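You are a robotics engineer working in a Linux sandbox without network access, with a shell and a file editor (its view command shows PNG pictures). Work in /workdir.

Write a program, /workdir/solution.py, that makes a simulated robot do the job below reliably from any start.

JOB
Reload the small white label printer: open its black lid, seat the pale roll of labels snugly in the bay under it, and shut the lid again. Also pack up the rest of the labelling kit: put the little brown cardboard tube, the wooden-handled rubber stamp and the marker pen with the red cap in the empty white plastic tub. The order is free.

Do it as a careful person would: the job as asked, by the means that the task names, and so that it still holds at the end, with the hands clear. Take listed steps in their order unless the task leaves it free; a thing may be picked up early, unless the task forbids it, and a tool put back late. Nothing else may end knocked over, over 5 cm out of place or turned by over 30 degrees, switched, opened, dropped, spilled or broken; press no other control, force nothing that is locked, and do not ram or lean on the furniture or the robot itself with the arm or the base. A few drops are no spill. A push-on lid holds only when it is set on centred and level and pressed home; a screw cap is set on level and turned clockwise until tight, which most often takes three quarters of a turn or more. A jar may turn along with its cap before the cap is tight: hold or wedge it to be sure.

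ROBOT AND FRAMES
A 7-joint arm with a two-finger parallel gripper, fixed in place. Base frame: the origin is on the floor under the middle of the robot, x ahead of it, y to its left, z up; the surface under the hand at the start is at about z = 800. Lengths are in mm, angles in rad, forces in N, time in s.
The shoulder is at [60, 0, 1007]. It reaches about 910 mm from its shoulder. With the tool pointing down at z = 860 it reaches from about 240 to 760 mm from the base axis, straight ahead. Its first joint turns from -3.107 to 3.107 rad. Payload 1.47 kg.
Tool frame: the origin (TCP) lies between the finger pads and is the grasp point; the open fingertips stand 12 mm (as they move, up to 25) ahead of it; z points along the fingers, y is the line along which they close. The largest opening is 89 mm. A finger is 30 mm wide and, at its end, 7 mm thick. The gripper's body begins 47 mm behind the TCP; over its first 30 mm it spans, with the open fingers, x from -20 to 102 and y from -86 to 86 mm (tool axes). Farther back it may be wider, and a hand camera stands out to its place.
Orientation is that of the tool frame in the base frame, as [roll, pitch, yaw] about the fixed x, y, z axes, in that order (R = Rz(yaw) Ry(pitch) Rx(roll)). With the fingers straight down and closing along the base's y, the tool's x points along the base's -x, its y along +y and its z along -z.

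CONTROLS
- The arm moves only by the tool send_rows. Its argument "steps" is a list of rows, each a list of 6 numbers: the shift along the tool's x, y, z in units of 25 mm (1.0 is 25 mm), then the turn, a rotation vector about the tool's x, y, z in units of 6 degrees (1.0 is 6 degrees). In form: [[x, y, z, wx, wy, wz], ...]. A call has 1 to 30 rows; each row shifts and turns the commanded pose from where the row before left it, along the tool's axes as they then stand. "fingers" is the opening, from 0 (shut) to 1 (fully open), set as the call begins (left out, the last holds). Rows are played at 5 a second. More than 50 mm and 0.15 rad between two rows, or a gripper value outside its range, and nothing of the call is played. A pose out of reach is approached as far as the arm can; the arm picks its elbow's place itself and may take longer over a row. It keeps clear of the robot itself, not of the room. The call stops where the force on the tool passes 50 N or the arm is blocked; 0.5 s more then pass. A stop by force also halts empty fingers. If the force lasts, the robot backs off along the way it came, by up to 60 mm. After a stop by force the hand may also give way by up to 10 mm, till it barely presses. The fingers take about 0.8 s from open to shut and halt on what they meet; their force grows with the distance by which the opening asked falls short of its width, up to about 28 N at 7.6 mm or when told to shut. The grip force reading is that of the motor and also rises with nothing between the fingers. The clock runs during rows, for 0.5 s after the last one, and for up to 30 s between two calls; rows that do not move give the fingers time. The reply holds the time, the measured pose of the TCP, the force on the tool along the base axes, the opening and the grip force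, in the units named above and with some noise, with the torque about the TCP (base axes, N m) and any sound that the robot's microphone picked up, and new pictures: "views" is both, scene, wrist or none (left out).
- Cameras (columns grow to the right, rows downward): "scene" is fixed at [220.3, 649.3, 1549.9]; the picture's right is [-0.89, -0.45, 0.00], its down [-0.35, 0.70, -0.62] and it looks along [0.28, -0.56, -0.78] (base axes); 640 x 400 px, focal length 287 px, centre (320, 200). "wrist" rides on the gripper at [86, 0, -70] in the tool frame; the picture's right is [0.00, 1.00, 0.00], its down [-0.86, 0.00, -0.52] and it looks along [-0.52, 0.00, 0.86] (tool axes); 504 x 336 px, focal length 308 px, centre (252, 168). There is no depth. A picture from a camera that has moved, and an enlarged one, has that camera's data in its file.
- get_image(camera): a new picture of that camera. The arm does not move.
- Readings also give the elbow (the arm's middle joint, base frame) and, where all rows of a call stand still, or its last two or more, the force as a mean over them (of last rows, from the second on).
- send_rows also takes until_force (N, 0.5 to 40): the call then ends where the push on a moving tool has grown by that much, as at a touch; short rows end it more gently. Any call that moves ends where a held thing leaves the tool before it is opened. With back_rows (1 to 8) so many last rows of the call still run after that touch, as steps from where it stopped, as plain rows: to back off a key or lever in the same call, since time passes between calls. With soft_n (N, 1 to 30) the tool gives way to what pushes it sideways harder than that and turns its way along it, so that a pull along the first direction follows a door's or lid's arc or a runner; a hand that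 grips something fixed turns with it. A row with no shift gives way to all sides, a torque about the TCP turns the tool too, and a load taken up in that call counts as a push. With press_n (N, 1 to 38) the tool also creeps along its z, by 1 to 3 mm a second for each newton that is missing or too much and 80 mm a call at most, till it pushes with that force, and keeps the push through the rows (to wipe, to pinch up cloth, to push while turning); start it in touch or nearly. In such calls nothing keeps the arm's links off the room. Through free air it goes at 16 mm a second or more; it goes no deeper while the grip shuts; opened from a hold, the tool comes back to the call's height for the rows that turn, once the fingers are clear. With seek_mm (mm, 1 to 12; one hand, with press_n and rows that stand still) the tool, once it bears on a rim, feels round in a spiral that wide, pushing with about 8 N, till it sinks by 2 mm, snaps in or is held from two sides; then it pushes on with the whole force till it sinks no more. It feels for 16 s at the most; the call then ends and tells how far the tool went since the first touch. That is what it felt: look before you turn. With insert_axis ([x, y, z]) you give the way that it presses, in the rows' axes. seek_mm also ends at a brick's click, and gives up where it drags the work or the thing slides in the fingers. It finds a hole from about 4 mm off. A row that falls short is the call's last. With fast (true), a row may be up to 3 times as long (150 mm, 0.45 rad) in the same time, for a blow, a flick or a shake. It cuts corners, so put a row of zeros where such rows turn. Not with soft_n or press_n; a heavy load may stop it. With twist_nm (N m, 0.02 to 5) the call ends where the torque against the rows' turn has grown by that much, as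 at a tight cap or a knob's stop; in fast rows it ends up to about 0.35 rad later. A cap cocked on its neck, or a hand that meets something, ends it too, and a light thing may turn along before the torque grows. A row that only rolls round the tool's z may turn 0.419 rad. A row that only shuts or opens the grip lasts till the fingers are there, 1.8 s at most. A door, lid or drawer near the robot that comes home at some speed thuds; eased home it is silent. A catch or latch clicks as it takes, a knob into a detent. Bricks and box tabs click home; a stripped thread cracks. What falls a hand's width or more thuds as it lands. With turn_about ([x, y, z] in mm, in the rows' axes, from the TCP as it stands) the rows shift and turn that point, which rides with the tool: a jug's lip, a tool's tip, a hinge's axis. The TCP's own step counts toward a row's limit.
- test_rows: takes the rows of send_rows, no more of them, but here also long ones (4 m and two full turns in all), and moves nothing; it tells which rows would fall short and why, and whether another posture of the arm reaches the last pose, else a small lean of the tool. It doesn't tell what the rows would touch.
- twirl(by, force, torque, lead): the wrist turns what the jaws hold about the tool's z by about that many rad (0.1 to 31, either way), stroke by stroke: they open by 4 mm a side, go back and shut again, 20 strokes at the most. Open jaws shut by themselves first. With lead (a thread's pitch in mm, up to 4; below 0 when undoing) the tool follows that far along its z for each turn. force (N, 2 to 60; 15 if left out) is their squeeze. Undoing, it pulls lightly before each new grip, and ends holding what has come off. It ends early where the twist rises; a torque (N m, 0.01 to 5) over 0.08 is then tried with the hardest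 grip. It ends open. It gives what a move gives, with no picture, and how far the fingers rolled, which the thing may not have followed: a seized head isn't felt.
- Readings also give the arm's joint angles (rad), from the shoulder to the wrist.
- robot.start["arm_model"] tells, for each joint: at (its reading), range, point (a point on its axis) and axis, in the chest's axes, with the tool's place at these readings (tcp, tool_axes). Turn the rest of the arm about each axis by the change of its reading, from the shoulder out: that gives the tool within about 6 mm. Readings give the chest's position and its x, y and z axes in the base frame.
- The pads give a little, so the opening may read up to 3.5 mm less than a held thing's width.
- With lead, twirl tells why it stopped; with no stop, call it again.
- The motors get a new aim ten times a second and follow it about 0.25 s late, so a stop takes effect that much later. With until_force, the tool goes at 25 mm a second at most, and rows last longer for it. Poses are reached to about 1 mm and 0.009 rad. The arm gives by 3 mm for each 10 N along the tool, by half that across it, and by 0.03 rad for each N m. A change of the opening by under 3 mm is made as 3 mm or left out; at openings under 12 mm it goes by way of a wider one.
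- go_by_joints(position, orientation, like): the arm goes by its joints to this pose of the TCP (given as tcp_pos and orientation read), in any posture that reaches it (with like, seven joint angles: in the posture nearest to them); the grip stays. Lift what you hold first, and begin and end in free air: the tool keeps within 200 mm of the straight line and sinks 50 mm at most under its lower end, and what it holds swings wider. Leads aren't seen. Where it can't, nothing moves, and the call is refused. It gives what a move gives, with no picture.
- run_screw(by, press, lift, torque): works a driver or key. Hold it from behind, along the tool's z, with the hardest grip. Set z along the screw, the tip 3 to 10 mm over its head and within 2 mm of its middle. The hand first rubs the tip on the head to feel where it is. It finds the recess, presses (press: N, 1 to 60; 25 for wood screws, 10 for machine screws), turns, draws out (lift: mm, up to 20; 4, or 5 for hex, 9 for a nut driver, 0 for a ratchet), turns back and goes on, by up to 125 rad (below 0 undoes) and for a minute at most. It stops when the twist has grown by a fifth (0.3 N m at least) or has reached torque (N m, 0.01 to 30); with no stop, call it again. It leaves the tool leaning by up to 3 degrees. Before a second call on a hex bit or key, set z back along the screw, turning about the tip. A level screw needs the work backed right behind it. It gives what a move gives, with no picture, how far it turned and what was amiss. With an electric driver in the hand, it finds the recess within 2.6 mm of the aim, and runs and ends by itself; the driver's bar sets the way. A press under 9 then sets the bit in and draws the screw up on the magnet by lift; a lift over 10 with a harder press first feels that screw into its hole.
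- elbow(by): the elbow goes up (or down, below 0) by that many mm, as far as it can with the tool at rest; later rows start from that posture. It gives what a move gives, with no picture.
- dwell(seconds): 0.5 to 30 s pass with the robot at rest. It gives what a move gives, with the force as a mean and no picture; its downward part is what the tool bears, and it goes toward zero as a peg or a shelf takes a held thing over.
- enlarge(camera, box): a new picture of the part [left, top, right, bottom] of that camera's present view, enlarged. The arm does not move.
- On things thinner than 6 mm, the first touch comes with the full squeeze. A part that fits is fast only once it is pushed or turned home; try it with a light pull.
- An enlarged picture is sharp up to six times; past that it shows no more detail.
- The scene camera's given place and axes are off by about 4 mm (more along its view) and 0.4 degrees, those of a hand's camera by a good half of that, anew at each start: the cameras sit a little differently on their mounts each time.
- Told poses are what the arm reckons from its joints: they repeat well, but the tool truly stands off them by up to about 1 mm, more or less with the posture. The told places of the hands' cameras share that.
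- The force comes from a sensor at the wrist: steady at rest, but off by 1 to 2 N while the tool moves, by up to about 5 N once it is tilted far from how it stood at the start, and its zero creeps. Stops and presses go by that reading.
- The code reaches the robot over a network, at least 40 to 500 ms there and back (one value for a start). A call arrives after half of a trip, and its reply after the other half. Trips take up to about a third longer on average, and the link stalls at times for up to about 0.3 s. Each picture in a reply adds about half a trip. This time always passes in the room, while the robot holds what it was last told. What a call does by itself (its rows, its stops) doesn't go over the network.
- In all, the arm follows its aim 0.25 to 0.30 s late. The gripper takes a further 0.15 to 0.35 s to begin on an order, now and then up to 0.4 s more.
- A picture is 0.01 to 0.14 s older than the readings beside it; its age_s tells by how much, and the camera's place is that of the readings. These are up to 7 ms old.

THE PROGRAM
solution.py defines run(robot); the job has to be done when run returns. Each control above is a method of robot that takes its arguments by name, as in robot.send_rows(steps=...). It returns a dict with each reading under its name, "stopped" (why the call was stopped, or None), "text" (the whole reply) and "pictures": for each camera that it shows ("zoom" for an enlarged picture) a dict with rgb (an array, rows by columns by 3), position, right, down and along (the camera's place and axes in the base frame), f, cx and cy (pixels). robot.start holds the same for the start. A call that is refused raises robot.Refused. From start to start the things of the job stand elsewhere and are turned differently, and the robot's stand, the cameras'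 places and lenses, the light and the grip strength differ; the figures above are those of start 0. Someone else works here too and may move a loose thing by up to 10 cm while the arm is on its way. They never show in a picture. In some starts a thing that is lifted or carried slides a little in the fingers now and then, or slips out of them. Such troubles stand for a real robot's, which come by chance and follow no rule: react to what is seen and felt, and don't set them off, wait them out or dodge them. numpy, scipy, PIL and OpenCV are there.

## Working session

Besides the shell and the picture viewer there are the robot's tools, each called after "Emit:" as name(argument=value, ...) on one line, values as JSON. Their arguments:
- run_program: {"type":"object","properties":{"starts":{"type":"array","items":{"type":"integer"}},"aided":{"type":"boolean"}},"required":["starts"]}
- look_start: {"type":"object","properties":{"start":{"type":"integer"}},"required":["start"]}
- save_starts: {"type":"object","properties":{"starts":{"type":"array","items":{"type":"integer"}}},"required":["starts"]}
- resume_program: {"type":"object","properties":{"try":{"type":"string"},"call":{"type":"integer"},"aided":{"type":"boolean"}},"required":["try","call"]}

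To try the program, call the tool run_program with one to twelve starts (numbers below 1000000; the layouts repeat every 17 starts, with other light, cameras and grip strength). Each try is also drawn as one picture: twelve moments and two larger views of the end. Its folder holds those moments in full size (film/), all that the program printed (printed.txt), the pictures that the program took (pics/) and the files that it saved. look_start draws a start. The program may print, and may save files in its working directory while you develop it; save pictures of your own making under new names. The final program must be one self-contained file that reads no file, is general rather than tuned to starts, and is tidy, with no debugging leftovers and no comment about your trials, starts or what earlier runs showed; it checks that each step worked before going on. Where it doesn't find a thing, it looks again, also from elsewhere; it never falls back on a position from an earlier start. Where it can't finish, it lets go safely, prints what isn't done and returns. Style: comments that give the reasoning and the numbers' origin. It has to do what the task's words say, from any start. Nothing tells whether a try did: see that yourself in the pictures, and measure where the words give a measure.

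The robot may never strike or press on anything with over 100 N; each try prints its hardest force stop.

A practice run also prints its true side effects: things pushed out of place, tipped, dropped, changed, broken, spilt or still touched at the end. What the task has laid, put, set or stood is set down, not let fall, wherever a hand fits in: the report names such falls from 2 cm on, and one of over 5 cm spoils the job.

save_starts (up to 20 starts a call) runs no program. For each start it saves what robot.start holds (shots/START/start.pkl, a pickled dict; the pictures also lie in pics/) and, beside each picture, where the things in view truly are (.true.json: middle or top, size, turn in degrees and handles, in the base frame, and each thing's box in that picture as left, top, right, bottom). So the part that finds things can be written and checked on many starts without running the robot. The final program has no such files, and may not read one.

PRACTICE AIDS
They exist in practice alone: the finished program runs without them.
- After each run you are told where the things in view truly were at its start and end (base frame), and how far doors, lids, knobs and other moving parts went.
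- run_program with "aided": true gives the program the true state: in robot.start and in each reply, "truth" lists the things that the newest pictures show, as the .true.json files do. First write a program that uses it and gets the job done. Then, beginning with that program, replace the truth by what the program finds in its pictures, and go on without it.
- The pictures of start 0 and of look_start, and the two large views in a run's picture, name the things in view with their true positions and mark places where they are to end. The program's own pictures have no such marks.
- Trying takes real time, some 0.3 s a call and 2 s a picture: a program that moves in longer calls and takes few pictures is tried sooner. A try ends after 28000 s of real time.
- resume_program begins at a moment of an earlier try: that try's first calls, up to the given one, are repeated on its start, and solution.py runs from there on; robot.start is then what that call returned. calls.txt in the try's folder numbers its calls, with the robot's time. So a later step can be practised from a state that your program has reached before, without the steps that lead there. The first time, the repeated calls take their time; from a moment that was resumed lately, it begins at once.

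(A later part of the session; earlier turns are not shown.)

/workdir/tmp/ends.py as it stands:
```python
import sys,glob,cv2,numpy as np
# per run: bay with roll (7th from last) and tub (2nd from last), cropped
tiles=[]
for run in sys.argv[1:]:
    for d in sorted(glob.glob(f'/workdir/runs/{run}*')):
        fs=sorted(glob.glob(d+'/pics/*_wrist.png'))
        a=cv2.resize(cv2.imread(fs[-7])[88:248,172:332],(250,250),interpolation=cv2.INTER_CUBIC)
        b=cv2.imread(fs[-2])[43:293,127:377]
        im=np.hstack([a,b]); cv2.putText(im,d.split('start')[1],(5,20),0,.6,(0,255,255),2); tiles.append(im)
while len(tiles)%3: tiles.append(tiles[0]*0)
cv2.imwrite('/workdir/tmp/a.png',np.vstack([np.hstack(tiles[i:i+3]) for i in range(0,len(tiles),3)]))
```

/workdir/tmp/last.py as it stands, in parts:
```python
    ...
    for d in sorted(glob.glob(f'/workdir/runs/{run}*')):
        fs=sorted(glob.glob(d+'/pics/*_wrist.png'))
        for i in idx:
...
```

View /workdir/tmp/a.png

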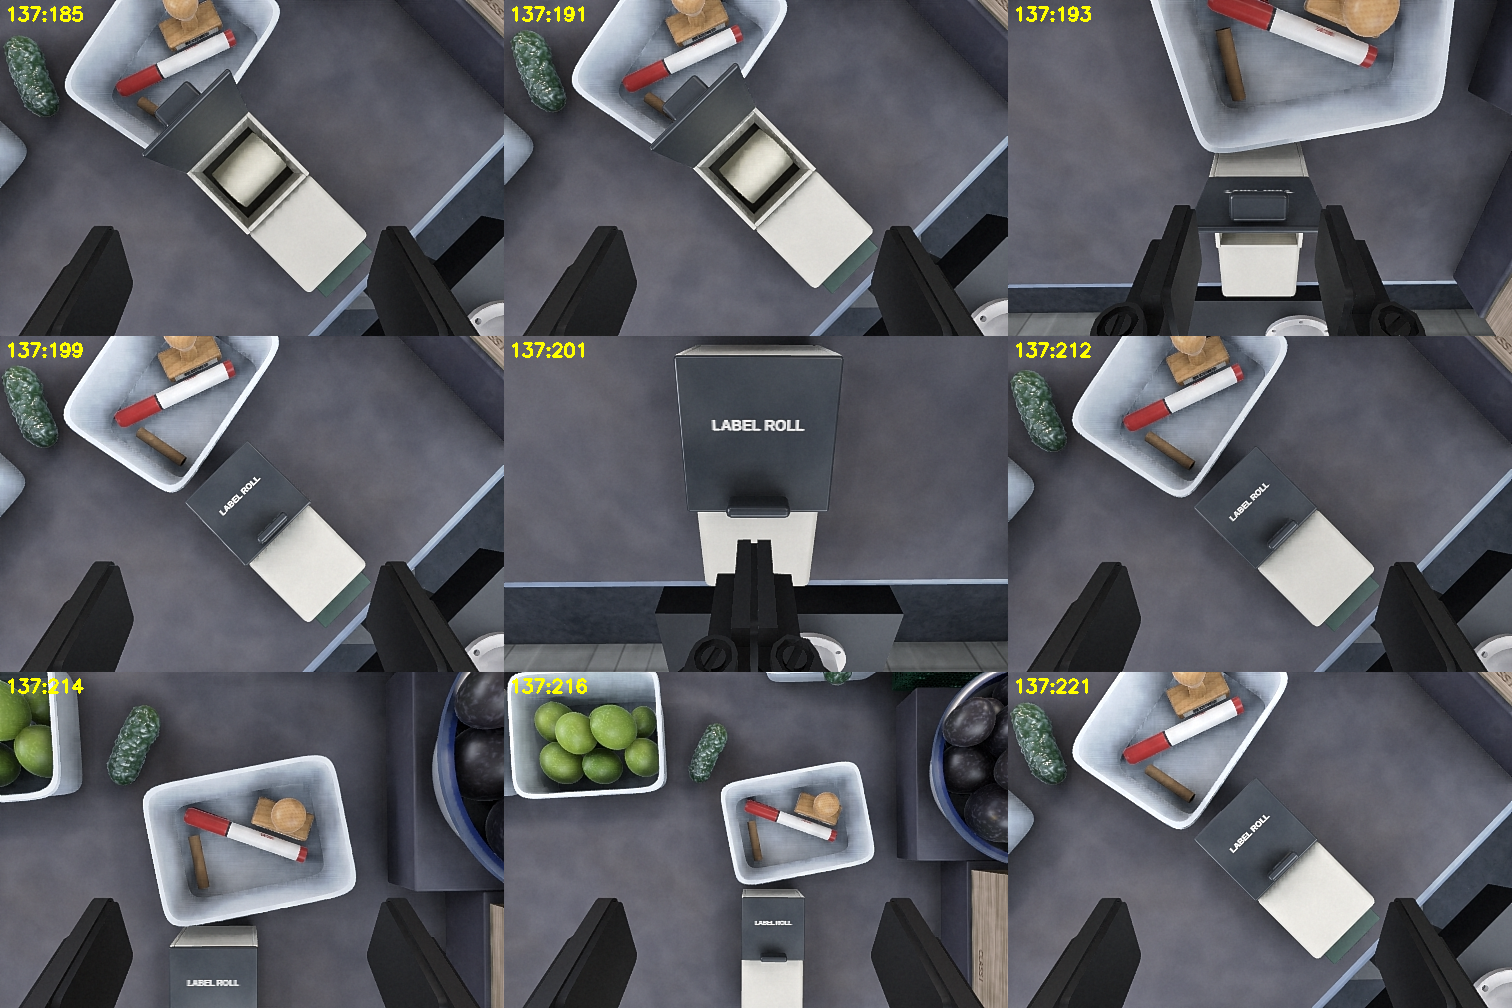

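Emit:
run_program(starts=[146,147,148,149,150,151,152])

```text
start 146: the program ran to its end; ended at 446 s after 189 calls; force stops 0; side effects: none; picture: runs/048_start146/film.png
truly, at the start (base frame, mm): label roll lid middle [501.0, 76.0, 876.0], turned to -0.0 degrees (shut 0.0, open 105.0); label roll middle [359.0, 310.0, 824.0], turned 25.0 degrees; spent roll core middle [522.0, -10.0, 806.0], turned -18.0 degrees; empty white tub middle [762.0, -2.0, 830.0], turned 90.0 degrees; rubber stamp middle [541.0, 244.0, 839.0], turned -137.0 degrees; marker pen middle [498.0, 413.0, 809.0], turned 55.0 degrees
truly, at the end (base frame, mm): label roll lid middle [501.0, 77.0, 876.0], turned to -0.0 degrees (shut 0.0, open 105.0); empty white tub middle [763.0, -2.0, 830.0], turned 90.0 degrees; rubber stamp middle [744.0, -21.0, 843.0], turned 117.0 degrees; marker pen middle [765.0, -4.0, 813.0], turned -61.0 degrees; label printer middle [452.0, 77.0, 836.0], turned -90.0 degrees; avocado middle [641.0, -155.0, 942.0], turned -138.0 degrees; avocado middle [682.0, -155.0, 977.0], turned 80.0 degrees; avocado middle [729.0, -115.0, 955.0], turned 91.0 degrees; avocado middle [610.0, -204.0, 953.0], turned 122.0 degrees; lime middle [730.0, 248.0, 829.0], turned 173.0 degrees; avocado middle [721.0, -165.0, 958.0], turned 81.0 degrees; avocado middle [638.0, -208.0, 905.0], turned -78.0 degrees; lime middle [718.0, 306.0, 828.0], turned -142.0 degrees; lime middle [760.0, 277.0, 856.0], turned -169.0 degrees; avocado middle [670.0, -218.0, 955.0], turned 101.0 degrees; deep enamel bowl middle [695.0, -201.0, 898.0], turned 90.0 degrees
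truly, parts that move: label roll lid turns from 0 (shut) to 105 (open) degrees: -0 at the start, -0 to 102.6 on the way, -0 at the end
Trouble: a move ended early: stopped in row 12: the held thing left the tool
Done.

start 147: the program ran to its end; ended at 384 s after 175 calls; force stops 0; side effects: none; picture: runs/048_start147/film.png
truly, at the start (base frame, mm): label roll lid middle [506.0, 82.0, 876.0], turned to -0.0 degrees (shut 0.0, open 105.0); label roll middle [497.0, 173.0, 824.0], turned -14.0 degrees; spent roll core middle [527.0, 285.0, 806.0], turned 102.0 degrees; empty white tub middle [673.0, 63.0, 830.0], turned -117.0 degrees; rubber stamp middle [367.0, 479.0, 839.0], turned 120.0 degrees; marker pen middle [496.0, 546.0, 809.0], turned 89.0 degrees; label printer middle [457.0, 81.0, 836.0], turned -89.0 degrees
truly, at the end (base frame, mm): label roll lid middle [506.0, 84.0, 876.0], turned to -0.0 degrees (shut 0.0, open 105.0); spent roll core middle [677.0, 108.0, 810.0], turned 3.0 degrees; empty white tub middle [673.0, 63.0, 830.0], turned -117.0 degrees; rubber stamp middle [643.0, 56.0, 843.0], turned 53.0 degrees; marker pen middle [686.0, 58.0, 812.0], turned 49.0 degrees; label printer middle [457.0, 83.0, 836.0], turned -88.0 degrees; dark cucumber middle [575.0, 70.0, 818.0], turned -107.0 degrees; avocado middle [651.0, -145.0, 942.0], turned -136.0 degrees; avocado middle [692.0, -145.0, 977.0], turned 81.0 degrees; avocado middle [701.0, -123.0, 921.0], turned 114.0 degrees; avocado middle [737.0, -104.0, 955.0], turned 92.0 degrees; avocado middle [620.0, -195.0, 953.0], turned 123.0 degrees; lime middle [731.0, 259.0, 829.0], turned 174.0 degrees; avocado middle [730.0, -154.0, 958.0], turned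 83.0 degrees; lime middle [718.0, 317.0, 828.0], turned -140.0 degrees; lime middle [761.0, 289.0, 856.0], turned -168.0 degrees
truly, parts that move: label roll lid turns from 0 (shut) to 105 (open) degrees: -0 at the start, -0 to 101.4 on the way, -0 at the end
Done.

start 148: the program ran to its end; ended at 412 s after 199 calls; force stops 0; side effects: none; picture: runs/048_start148/film.png
truly, at the start (base frame, mm): label roll lid middle [495.0, 3.0, 876.0], turned to -0.0 degrees (shut 0.0, open 105.0); label roll middle [441.0, 108.0, 824.0], turned 132.0 degrees; spent roll core middle [625.0, 322.0, 806.0], turned 100.0 degrees; empty white tub middle [652.0, -10.0, 830.0], turned 116.0 degrees; rubber stamp middle [347.0, 248.0, 839.0], turned 69.0 degrees; marker pen middle [560.0, 425.0, 809.0], turned 64.0 degrees; label printer middle [446.0, 7.0, 836.0], turned -94.0 degrees
truly, at the end (base frame, mm): label roll lid middle [495.0, 5.0, 876.0], turned to -0.0 degrees (shut 0.0, open 105.0); spent roll core middle [660.0, -6.0, 810.0], turned 131.0 degrees; empty white tub middle [653.0, -10.0, 830.0], turned 116.0 degrees; rubber stamp middle [651.0, 36.0, 843.0], turned -14.0 degrees; marker pen middle [634.0, -22.0, 812.0], turned -49.0 degrees; label printer middle [446.0, 8.0, 836.0], turned -94.0 degrees; avocado middle [617.0, -237.0, 942.0], turned -142.0 degrees; avocado middle [658.0, -240.0, 977.0], turned 76.0 degrees; avocado middle [669.0, -220.0, 921.0], turned 108.0 degrees; dark cucumber middle [714.0, 110.0, 817.0], turned 178.0 degrees; avocado middle [707.0, -204.0, 955.0], turned 87.0 degrees; avocado middle [582.0, -283.0, 953.0], turned 118.0 degrees; lime middle [735.0, 158.0, 829.0], turned 169.0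 degrees; avocado middle [695.0, -253.0, 958.0], turned 77.0 degrees; avocado middle [609.0, -290.0, 905.0], turned -82.0 degrees; avocado middle [640.0, -302.0, 955.0], turned 97.0 degrees
truly, parts that move: label roll lid turns from 0 (shut) to 105 (open) degrees: -0 at the start, -0 to 102.3 on the way, -0 at the end; water mister trigger turns from 0 (shut) to 20 (open) degrees: -0 at the start, -0 to -0 on the way, -0 at the end
Trouble: the pen has been moved
Trouble: a move ended early: stopped in row 4: the held thing left the tool
Done.

start 149: the program ran to its end; ended at 407 s after 190 calls; force stops 0; side effects: none; picture: runs/048_start149/film.png
truly, at the start (base frame, mm): label roll lid middle [499.0, 7.0, 876.0], turned to -0.0 degrees (shut 0.0, open 105.0); label roll middle [493.0, 248.0, 824.0], turned 96.0 degrees; label roll bay top [502.0, 7.0, 814.0], turned -88.0 degrees; spent roll core middle [663.0, 75.0, 806.0], turned -57.0 degrees; empty white tub middle [762.0, -63.0, 830.0], turned 92.0 degrees; rubber stamp middle [451.0, 319.0, 839.0], turned 165.0 degrees; marker pen middle [401.0, 152.0, 809.0], turned -5.0 degrees; lettuce middle [469.0, -368.0, 920.0], turned 92.0 degrees; avocado middle [615.0, -269.0, 953.0], turned 124.0 degrees; avocado middle [645.0, -219.0, 942.0], turned -136.0 degrees; avocado middle [675.0, -281.0, 955.0], turned 103.0 degrees; avocado middle [643.0, -273.0, 905.0], turned -76.0 degrees; avocado middle [686.0, -218.0, 977.0], turned 82.0 degrees; lettuce middle [471.0, -557.0, 917.0], turned 142.0 degrees; avocado middle [695.0, -197.0, 921.0], turned 114.0 degrees; avocado middle [709.0, -334.0, 951.0], turned 111.0 degrees
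truly, at the end (base frame, mm): label roll lid middle [499.0, 11.0, 876.0], turned to 0.0 degrees (shut 0.0, open 105.0); label roll bay top [503.0, 11.0, 814.0], turned -87.0 degrees; empty white tub middle [762.0, -63.0, 830.0], turned 92.0 degrees; rubber stamp middle [766.0, -21.0, 843.0], turned 122.0 degrees; marker pen middle [760.0, -73.0, 813.0], turned -58.0 degrees; label printer middle [450.0, 9.0, 836.0], turned -87.0 degrees; lime middle [721.0, 184.0, 829.0], turned 176.0 degrees; lime middle [703.0, 247.0, 828.0], turned -137.0 degrees; lime middle [761.0, 215.0, 830.0], turned -164.0 degrees; deep enamel bowl middle [700.0, -264.0, 898.0], turned 92.0 degrees; lime tub middle [747.0, 248.0, 835.0], turned 98.0 degrees; lime middle [710.0, 298.0, 830.0], turned 101.0 degrees; dark cucumber middle [853.0, -12.0, 885.0], turned 151.0 degrees; lime middle [750.0, 264.0, 828.0], turned -62.0 degrees; lettuce middle [469.0, -368.0, 920.0], turned 92.0 degrees; dark cucumber middle [863.0, -63.0, 896.0], turned -175.0 degrees
truly, parts that move: label roll lid turns from 0 (shut) to 105 (open) degrees: -0 at the start, -0 to 102.8 on the way, 0 at the end; water mister trigger turns from 0 (shut) to 20 (open) degrees: -0 at the start, -0 to -0 on the way, -0 at the end
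Trouble: a move ended early: stopped in row 13: the held thing left the tool
Trouble: the tube is not where it was
Trouble: a move ended early: stopped in row 16: the held thing left the tool
Done.

start 150: the program ran to its end; ended at 375 s after 175 calls; force stops 0; side effects: none; picture: runs/048_start150/film.png
truly, at the start (base frame, mm): label roll lid middle [467.0, 63.0, 876.0], turned to -0.0 degrees (shut 0.0, open 105.0); label roll middle [461.0, 190.0, 824.0], turned -27.0 degrees; spent roll core middle [362.0, 339.0, 806.0], turned 17.0 degrees; empty white tub middle [645.0, -22.0, 830.0], turned 177.0 degrees; rubber stamp middle [381.0, 435.0, 839.0], turned -37.0 degrees; marker pen middle [334.0, 257.0, 809.0], turned -137.0 degrees; label printer middle [418.0, 66.0, 836.0], turned -93.0 degrees; dark cucumber middle [552.0, 106.0, 817.0], turned -130.0 degrees; lime middle [695.0, 281.0, 828.0], turned -145.0 degrees; lime middle [704.0, 223.0, 829.0], turned 170.0 degrees; lime middle [737.0, 250.0, 856.0], turned -172.0 degrees; lime middle [732.0, 300.0, 853.0], turned -53.0 degrees; lime middle [703.0, 333.0, 831.0], turned 98.0 degrees
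truly, at the end (base frame, mm): label roll lid middle [466.0, 61.0, 876.0], turned to -0.0 degrees (shut 0.0, open 105.0); spent roll core middle [693.0, -61.0, 810.0], turned 24.0 degrees; empty white tub middle [645.0, -22.0, 830.0], turned 177.0 degrees; rubber stamp middle [616.0, 1.0, 843.0], turned 11.0 degrees; marker pen middle [657.0, -18.0, 813.0], turned -153.0 degrees; label printer middle [417.0, 64.0, 836.0], turned -94.0 degrees; dark cucumber middle [552.0, 106.0, 817.0], turned -130.0 degrees; avocado middle [635.0, -177.0, 977.0], turned 77.0 degrees; avocado middle [646.0, -156.0, 921.0], turned 109.0 degrees; avocado middle [683.0, -140.0, 955.0], turned 88.0 degrees; lime middle [704.0, 223.0, 829.0], turned 170.0 degrees; avocado middle [673.0, -189.0, 958.0], turned 78.0 degrees; lime middle [695.0, 281.0, 828.0], turned -145.0 degrees; lime middle [737.0, 250.0, 856.0], turned -172.0 degrees; deep enamel bowl middle [645.0, -224.0, 898.0], turned 87.0 degrees; lime middle [732.0, 300.0, 853.0], turned -53.0 degrees
truly, parts that move: label roll lid turns from 0 (shut) to 105 (open) degrees: -0 at the start, -0 to 103 on the way, -0 at the end; water mister trigger turns from 0 (shut) to 20 (open) degrees: -0 at the start, -0 to -0 on the way, -0 at the end
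Done.

start 151: the program ran to its end; ended at 396 s after 184 calls; force stops 0; side effects: none; picture: runs/048_start151/film.png
truly, at the start (base frame, mm): label roll lid middle [465.0, 46.0, 876.0], turned to -0.0 degrees (shut 0.0, open 105.0); label roll middle [396.0, 248.0, 824.0], turned 175.0 degrees; label roll bay top [469.0, 47.0, 814.0], turned -87.0 degrees; spent roll core middle [489.0, 126.0, 806.0], turned -17.0 degrees; empty white tub middle [659.0, 29.0, 830.0], turned 115.0 degrees; rubber stamp middle [334.0, 454.0, 839.0], turned 69.0 degrees; marker pen middle [487.0, 434.0, 809.0], turned 167.0 degrees; avocado middle [588.0, -227.0, 953.0], turned 125.0 degrees; lettuce middle [444.0, -329.0, 920.0], turned 93.0 degrees; avocado middle [617.0, -177.0, 942.0], turned -135.0 degrees; avocado middle [648.0, -238.0, 955.0], turned 104.0 degrees; avocado middle [658.0, -174.0, 977.0], turned 83.0 degrees; avocado middle [616.0, -230.0, 905.0], turned -75.0 degrees; avocado middle [684.0, -289.0, 951.0], turned 113.0 degrees; avocado middle [697.0, -183.0, 958.0], turned 84.0 degrees; avocado middle [666.0, -153.0, 921.0], turned 115.0 degrees
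truly, at the end (base frame, mm): label roll lid middle [464.0, 49.0, 876.0], turned to -0.0 degrees (shut 0.0, open 105.0); spent roll core middle [668.0, -30.0, 810.0], turned 11.0 degrees; empty white tub middle [659.0, 29.0, 830.0], turned 115.0 degrees; rubber stamp middle [655.0, 72.0, 843.0], turned -35.0 degrees; marker pen middle [661.0, 33.0, 812.0], turned 146.0 degrees; label printer middle [415.0, 46.0, 836.0], turned -86.0 degrees; lime middle [684.0, 230.0, 829.0], turned 176.0 degrees; dark cucumber middle [725.0, 164.0, 816.0], turned 169.0 degrees; lime middle [669.0, 288.0, 828.0], turned -139.0 degrees; lime middle [713.0, 261.0, 856.0], turned -166.0 degrees; lime middle [704.0, 310.0, 853.0], turned -47.0 degrees; lime tub middle [702.0, 290.0, 835.0], turned 96.0 degrees; lime middle [671.0, 340.0, 831.0], turned 104.0 degrees; lettuce middle [444.0, -329.0, 920.0], turned 93.0 degrees; dark cucumber middle [831.0, -15.0, 897.0], turned -175.0 degrees; dark cucumber middle [839.0, 49.0, 856.0], turned 74.0 degrees
truly, parts that move: label roll lid turns from 0 (shut) to 105 (open) degrees: -0 at the start, -0 to 103.6 on the way, -0 at the end; water mister trigger turns from 0 (shut) to 20 (open) degrees: -0 at the start, -0 to -0 on the way, -0 at the end
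Trouble: the tube has been moved
Done.

start 152: the program ran to its end; ended at 519 s after 235 calls; force stops 0; side effects: stamp on the floor; picture: runs/048_start152/film.png
truly, at the start (base frame, mm): label roll lid middle [535.0, -8.0, 876.0], turned to -0.0 degrees (shut 0.0, open 105.0); label roll middle [487.0, 215.0, 824.0], turned 101.0 degrees; spent roll core middle [588.0, 248.0, 806.0], turned 81.0 degrees; empty white tub middle [710.0, -57.0, 830.0], turned -70.0 degrees; rubber stamp middle [451.0, 87.0, 839.0], turned 140.0 degrees; marker pen middle [466.0, 417.0, 809.0], turned -33.0 degrees; label printer middle [486.0, -3.0, 836.0], turned -96.0 degrees
truly, at the end (base frame, mm): label roll lid middle [534.0, -10.0, 876.0], turned to 0.0 degrees (shut 0.0, open 105.0); spent roll core middle [744.0, -106.0, 810.0], turned 20.0 degrees; empty white tub middle [710.0, -57.0, 830.0], turned -70.0 degrees; rubber stamp middle [385.0, 264.0, 16.0], turned 10.0 degrees; marker pen middle [707.0, -47.0, 813.0], turned 80.0 degrees; label printer middle [486.0, -5.0, 836.0], turned -97.0 degrees; avocado middle [649.0, -253.0, 942.0], turned -144.0 degrees; avocado middle [690.0, -257.0, 977.0], turned 74.0 degrees; dark cucumber middle [633.0, -186.0, 816.0], turned -13.0 degrees; avocado middle [702.0, -237.0, 921.0], turned 106.0 degrees; avocado middle [741.0, -222.0, 955.0], turned 85.0 degrees; avocado middle [727.0, -271.0, 958.0], turned 75.0 degrees; avocado middle [640.0, -305.0, 905.0], turned -84.0 degrees; avocado middle [670.0, -318.0, 955.0], turned 95.0 degrees; deep enamel bowl middle [698.0, -304.0, 898.0], turned 84.0 degrees; lettuce middle [455.0, -376.0, 920.0], turned 84.0 degrees
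truly, parts that move: label roll lid turns from 0 (shut) to 105 (open) degrees: -0 at the start, -0 to 102.2 on the way, 0 at the end; water mister trigger turns from 0 (shut) to 20 (open) degrees: -0 at the start, -0 to -0 on the way, -0 at the end
Trouble: a move ended early: stopped in row 5: the held thing left the tool
Trouble: the stamp is nowhere to be seen
Trouble: the roll has been moved
Trouble: the stamp is nowhere to be seen
Not done: the stamp is not in the tub
```

```bash
cd /workdir; python tmp/ends.py 048; cp tmp/a.png tmp/b.png
```

```text
(no output)
```

View /workdir/tmp/b.png

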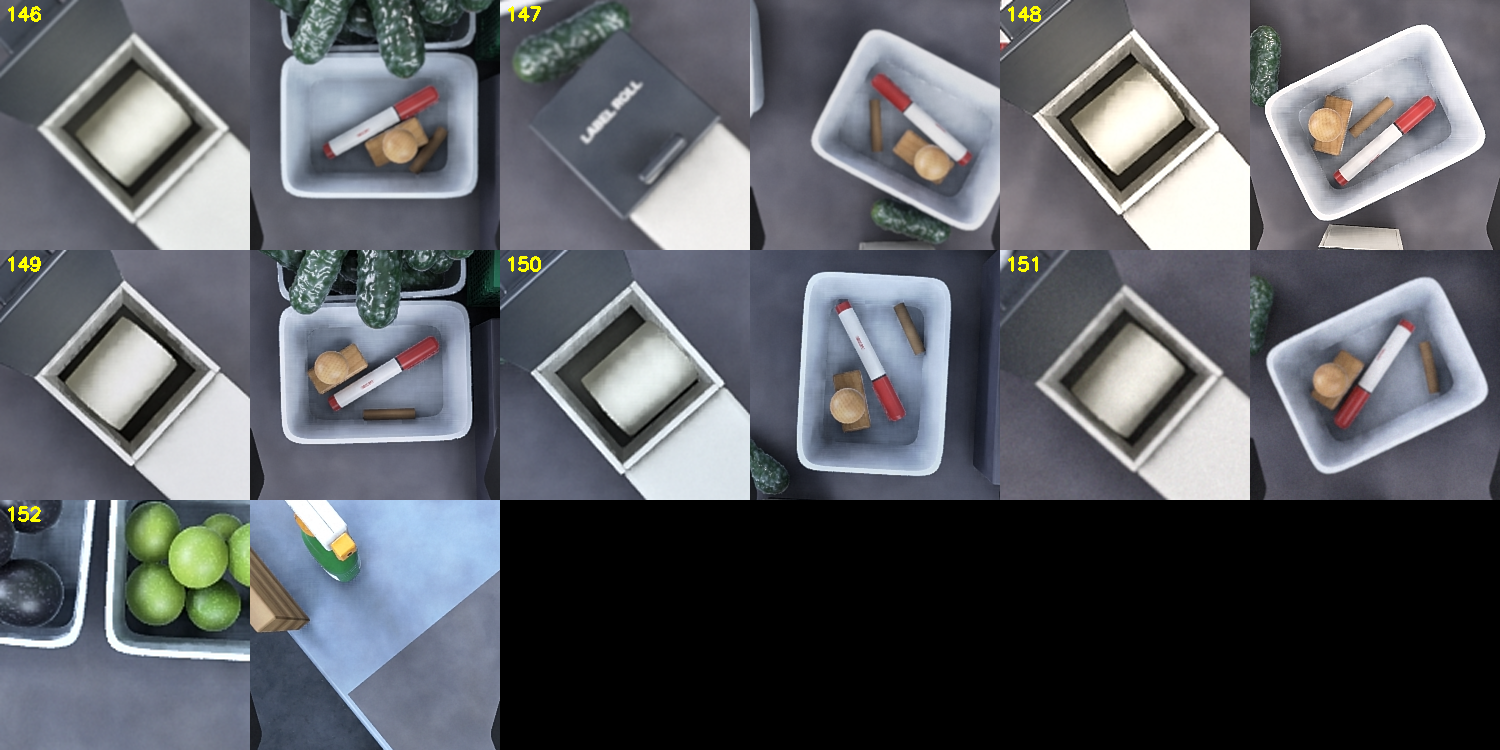

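```bash
cd /workdir; for r in 041 042; do grep -B7 -A9 'held thing left' runs/${r}_start16/log.txt | cut -c1-150 | grep -v -E 'FIT (pen|tub|printer|roll)'; echo; done; ls runs/048_start152/pics | grep wrist.png | tr '\n' ' ' | sed 's/_wrist.png//g'; cat tmp/last.py
```

```text
t510.9 tcp[448.8  85.2 911.9] h50 l[8. 9.] F[0.2, -0.1, -0.4] w54.0 g0.0 q[ 0.8 -0.3 -0.6  2.5 -0.1  0.7 -0.6] 
t511.9 tcp[448.8  85.2 911.8] h50 l[8. 9.] F[0.1, 0.0, -0.2] w54.0 g0.0 q[ 0.8 -0.3 -0.6  2.5 -0.1  0.7 -0.6] 
LOOK 48 mat [ 4.89  0.   -0.09] 
   FIT stamp [0] 0.92 seen 0.95 [450.6  86.7 800.    2.4] err -0.4 -0.3 0.1
t514.5 tcp[448.8  84.9 872.1] h50 l[8. 9.] F[0.3, -0.2, -0.6] w54.0 g0.0 q[ 0.8 -0.2 -0.6  2.6  0.   0.6 -0.7] 
t516.9 tcp[449.   84.7 872.5] h50 l[ 8. 10.] F[0.4, -0.2, -0.3] w31.3 g21.9 q[ 0.8 -0.2 -0.6  2.6  0.   0.6 -0.7] 
t518.0 tcp[449.5  86.  902.5] h50 l[8. 9.] F[0.1, 0.0, -0.7] w31.3 g22.0 q[ 0.8 -0.3 -0.6  2.6 -0.1  0.7 -0.7] 
t520.0 tcp[457.   82.3 984.4] h49 l[8. 9.] F[-0.2, -0.1, -0.4] w24.0 g0.2 q[ 0.8 -0.4 -0.6  2.4 -0.1  0.9 -0.6] stopped in row 5: the held thing left 
PRINT Trouble: a move ended early: stopped in row 5: the held thing left the tool
t524.8 tcp[ 430.8  109.2 1156. ] h-45 l[ 22. -22.] F[0.0, -0.1, -0.5] w88.8 g0.0 q[ 0.4 -0.4  0.2  2.  -0.5  1.4  1.4] 
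t525.8 tcp[ 430.8  109.1 1155.8] h-45 l[ 22. -22.] F[0.0, -0.6, -0.6] w88.8 g0.1 q[ 0.4 -0.4  0.2  2.  -0.5  1.4  1.4] 
LOOK 49 mat [ 4.81  0.   -0.08] 
t528.6 tcp[ 422.8  113.4 1045.4] h-45 l[ 22. -22.] F[0.7, -0.2, -0.3] w88.8 g0.1 q[ 0.4 -0.5  0.2  2.4 -0.5  1.1  1.5] 
t529.6 tcp[ 423.   113.4 1045.8] h-45 l[ 22. -22.] F[0.1, -0.4, -0.5] w88.8 g0.1 q[ 0.4 -0.5  0.2  2.4 -0.5  1.1  1.5] 
LOOK 50 mat [ 4.86  0.   -0.09] 
   FIT stamp [0] 0.91 seen 1.00 [449.4  87.5 800.    0.5] err -0.6 0.5 -0.7

t614.3 tcp[484.3 213.9 857.7] h11 l[ 0. -0.] F[-0.1, -0.3, -0.7] w78.8 g0.0 q[-0.2  0.2  0.7  2.2 -0.2  0.8  0.4] 
t616.7 tcp[484.4 213.8 858. ] h11 l[ 0. -0.] F[-0.1, -0.2, -0.6] w56.7 g27.4 q[-0.2  0.2  0.7  2.2 -0.2  0.8  0.4] 
t617.7 tcp[483.2 213.9 888.3] h11 l[-0. -0.] F[0.1, -0.9, -1.1] w56.7 g27.9 q[-0.2  0.2  0.7  2.1 -0.1  0.9  0.4] 
t620.3 tcp[547.9  88.  948.1] h-7 l[0. 0.] F[0.0, -0.4, -1.4] w56.7 g27.7 q[-0.4  0.1  0.6  2.  -0.1  1.1  0.4] 
t621.3 tcp[547.8  88.2 948.2] h-7 l[0. 0.] F[0.1, -0.3, -1.8] w56.7 g27.3 q[-0.4  0.1  0.6  2.  -0.1  1.1  0.4] 
LOOK 53 mat [ 4.93  0.01 -0.08] in hand [ 3.2 -0.1 34.2]
t623.6 tcp[535.9 -11.3 948.3] h-7 l[-0.  0.] F[0.1, -0.6, -0.8] w46.4 g0.1 q[-0.5  0.   0.5  2.  -0.   1.1  0.1] stopped in row 5: the held thing left
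PRINT Trouble: a move ended early: stopped in row 5: the held thing left the tool
t627.0 tcp[ 512.2  -38.2 1045.4] h45 l[22. 22.] F[0.0, -0.1, -0.2] w88.8 g0.1 q[-0.5 -0.3  0.2  2.2  0.6  1.  -1.4] 
t628.0 tcp[ 512.2  -38.2 1045.3] h45 l[22. 22.] F[-0.2, 0.0, -0.4] w88.8 g0.0 q[-0.5 -0.3  0.2  2.2  0.6  1.  -1.4] 
LOOK 54 mat [ 4.89  0.01 -0.09] 
t632.0 tcp[533.6 -10.7 956.2] h-7 l[12. -2.] F[0.2, -0.2, -0.4] w0.0 g21.5 q[-0.6 -0.1  0.6  2.3  0.1  0.8  0.1] 
t638.2 tcp[533.7 -10.5 878.7] h-7 l[12. -1.] F[-0.2, -0.2, -0.6] w0.0 g21.6 q[-0.6  0.   0.6  2.4 -0.   0.6  0.1] 
t639.6 tcp[533.4 -11.1 995.3] h-8 l[12. -1.] F[0.2, -0.2, -0.7] w0.0 g21.4 q[-0.6 -0.2  0.6  2.2  0.1  0.9  0. ] 
t643.6 tcp[ 509.6  -36.7 1156.5] h45 l[22. 22.] F[-0.1, 0.0, -0.2] w88.8 g0.0 q[-0.5 -0.3  0.1  2.   0.5  1.3 -1.2] 
t644.6 tcp[ 509.6  -36.8 1156.2] h45 l[22. 22.] F[0.1, -0.3, -0.3] w88.8 g0.1 q[-0.5 -0.3  0.1  2.   0.5  1.3 -1.2] 

000 004 006 009 011 014 016 019 021 024 026 029 031 034 036 039 041 044 046 049 051 054 057 059 062 065 067 075 077 086 088 091 093 100 102 110 113 115 118 125 128 130 133 136 138 140 144 146 148 151 153 156 159 161 163 166 168 180 182 185 187 190 192 194 197 202 211 217 219 225 227 236 239 241 243 246 248 251 253 255 257 259 261 264 266 269 272 275 277 import sys,glob,cv2,numpy as np,json
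# montage of chosen wrist pictures (indices from the end) of each run
idx=[int(i) for i in sys.argv[1].split(',')]
rows=[]
for run in sys.argv[2:]:
    for d in sorted(glob.glob(f'/workdir/runs/{run}*')):
        fs=sorted(glob.glob(d+'/pics/*_wrist.png'))
        for i in idx:
            im=cv2.imread(fs[i]); cv2.putText(im,d.split('start')[1]+':'+fs[i][-13:-10],(5,20),0,.6,(0,255,255),2); rows.append(im)
while len(rows)%3: rows.append(rows[0]*0)
cv2.imwrite('/workdir/tmp/a.png',np.vstack([np.hstack(rows[i:i+3]) for i in range(0,len(rows),3)]))
```

```bash
cd /workdir; python - <<'P'
import cv2,glob,numpy as np
t=[]
for n in ('130','133','136','138','140','144','146'):
    im=cv2.imread(f'runs/048_start152/pics/{n}_wrist.png'); cv2.putText(im,'152:'+n,(5,20),0,.6,(0,255,255),2); t.append(im)
fs=sorted(glob.glob('runs/048_start147/pics/*_wrist.png'))
for i in (-9,-1):
    im=cv2.imread(fs[i]); cv2.putText(im,'147',(5,20),0,.6,(0,255,255),2); t.append(im)
cv2.imwrite('tmp/a.png',np.vstack([np.hstack(t[i:i+3]) for i in range(0,9,3)]))
P
```

```text
(no output)
```

View /workdir/tmp/a.png

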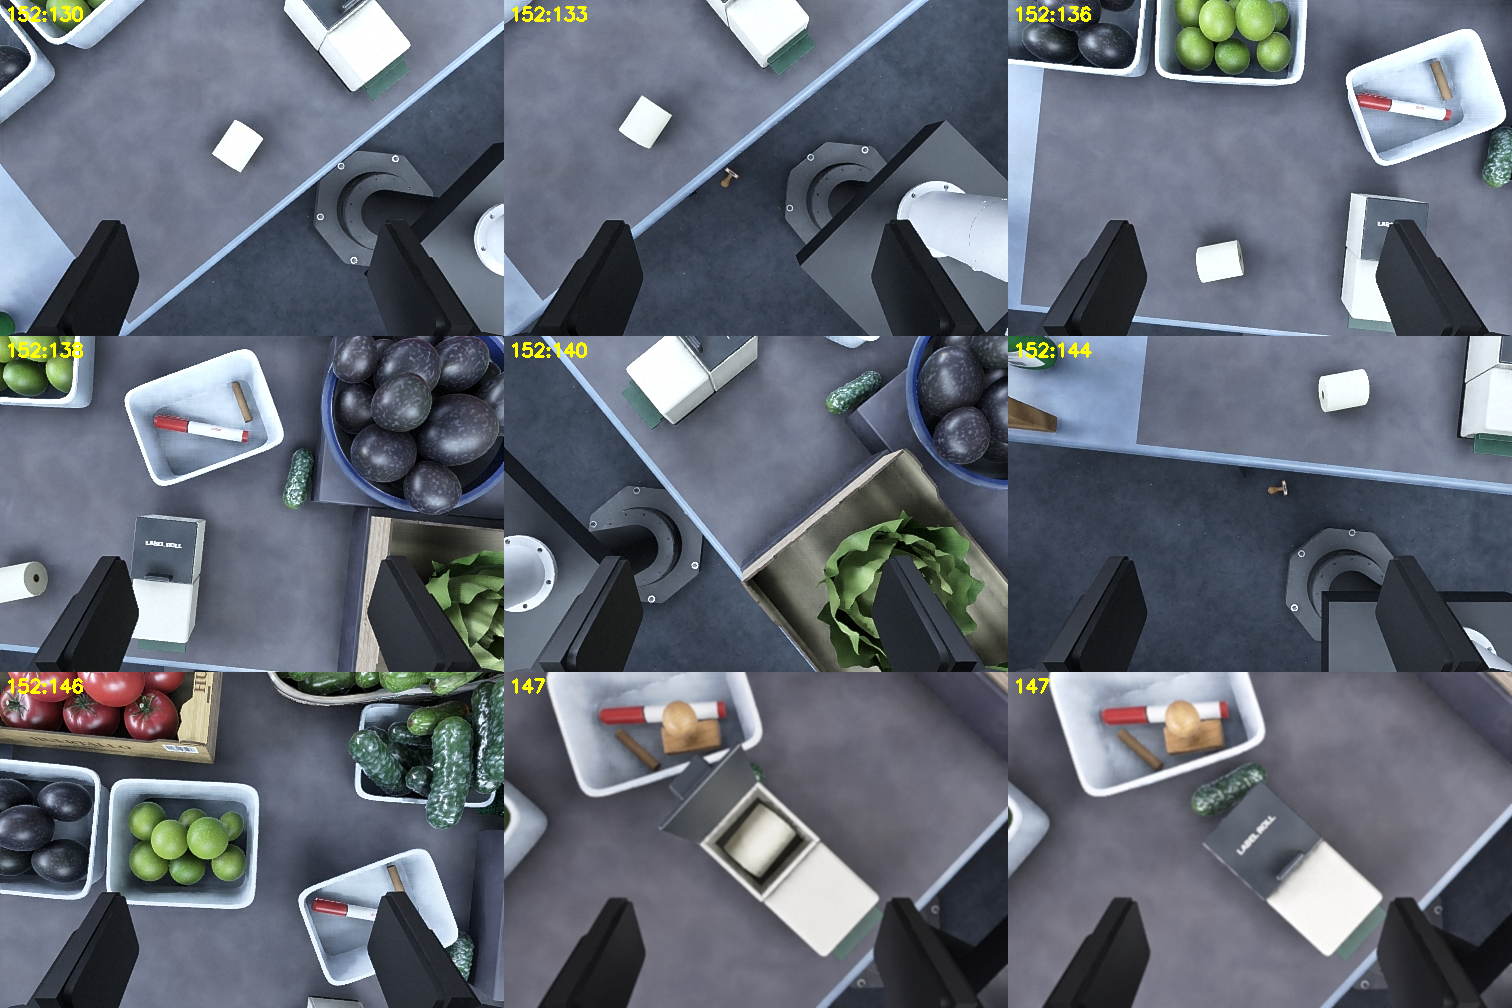

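```bash
cd /workdir; cmp solution.py runs/048_start152/solution.py && cmp solution.py runs/046_start136/solution.py && echo same; grep -c -i -E 'development hook|pickle|truth' solution.py; wc -l solution.py
```

```text
same
0
1609 solution.py
```

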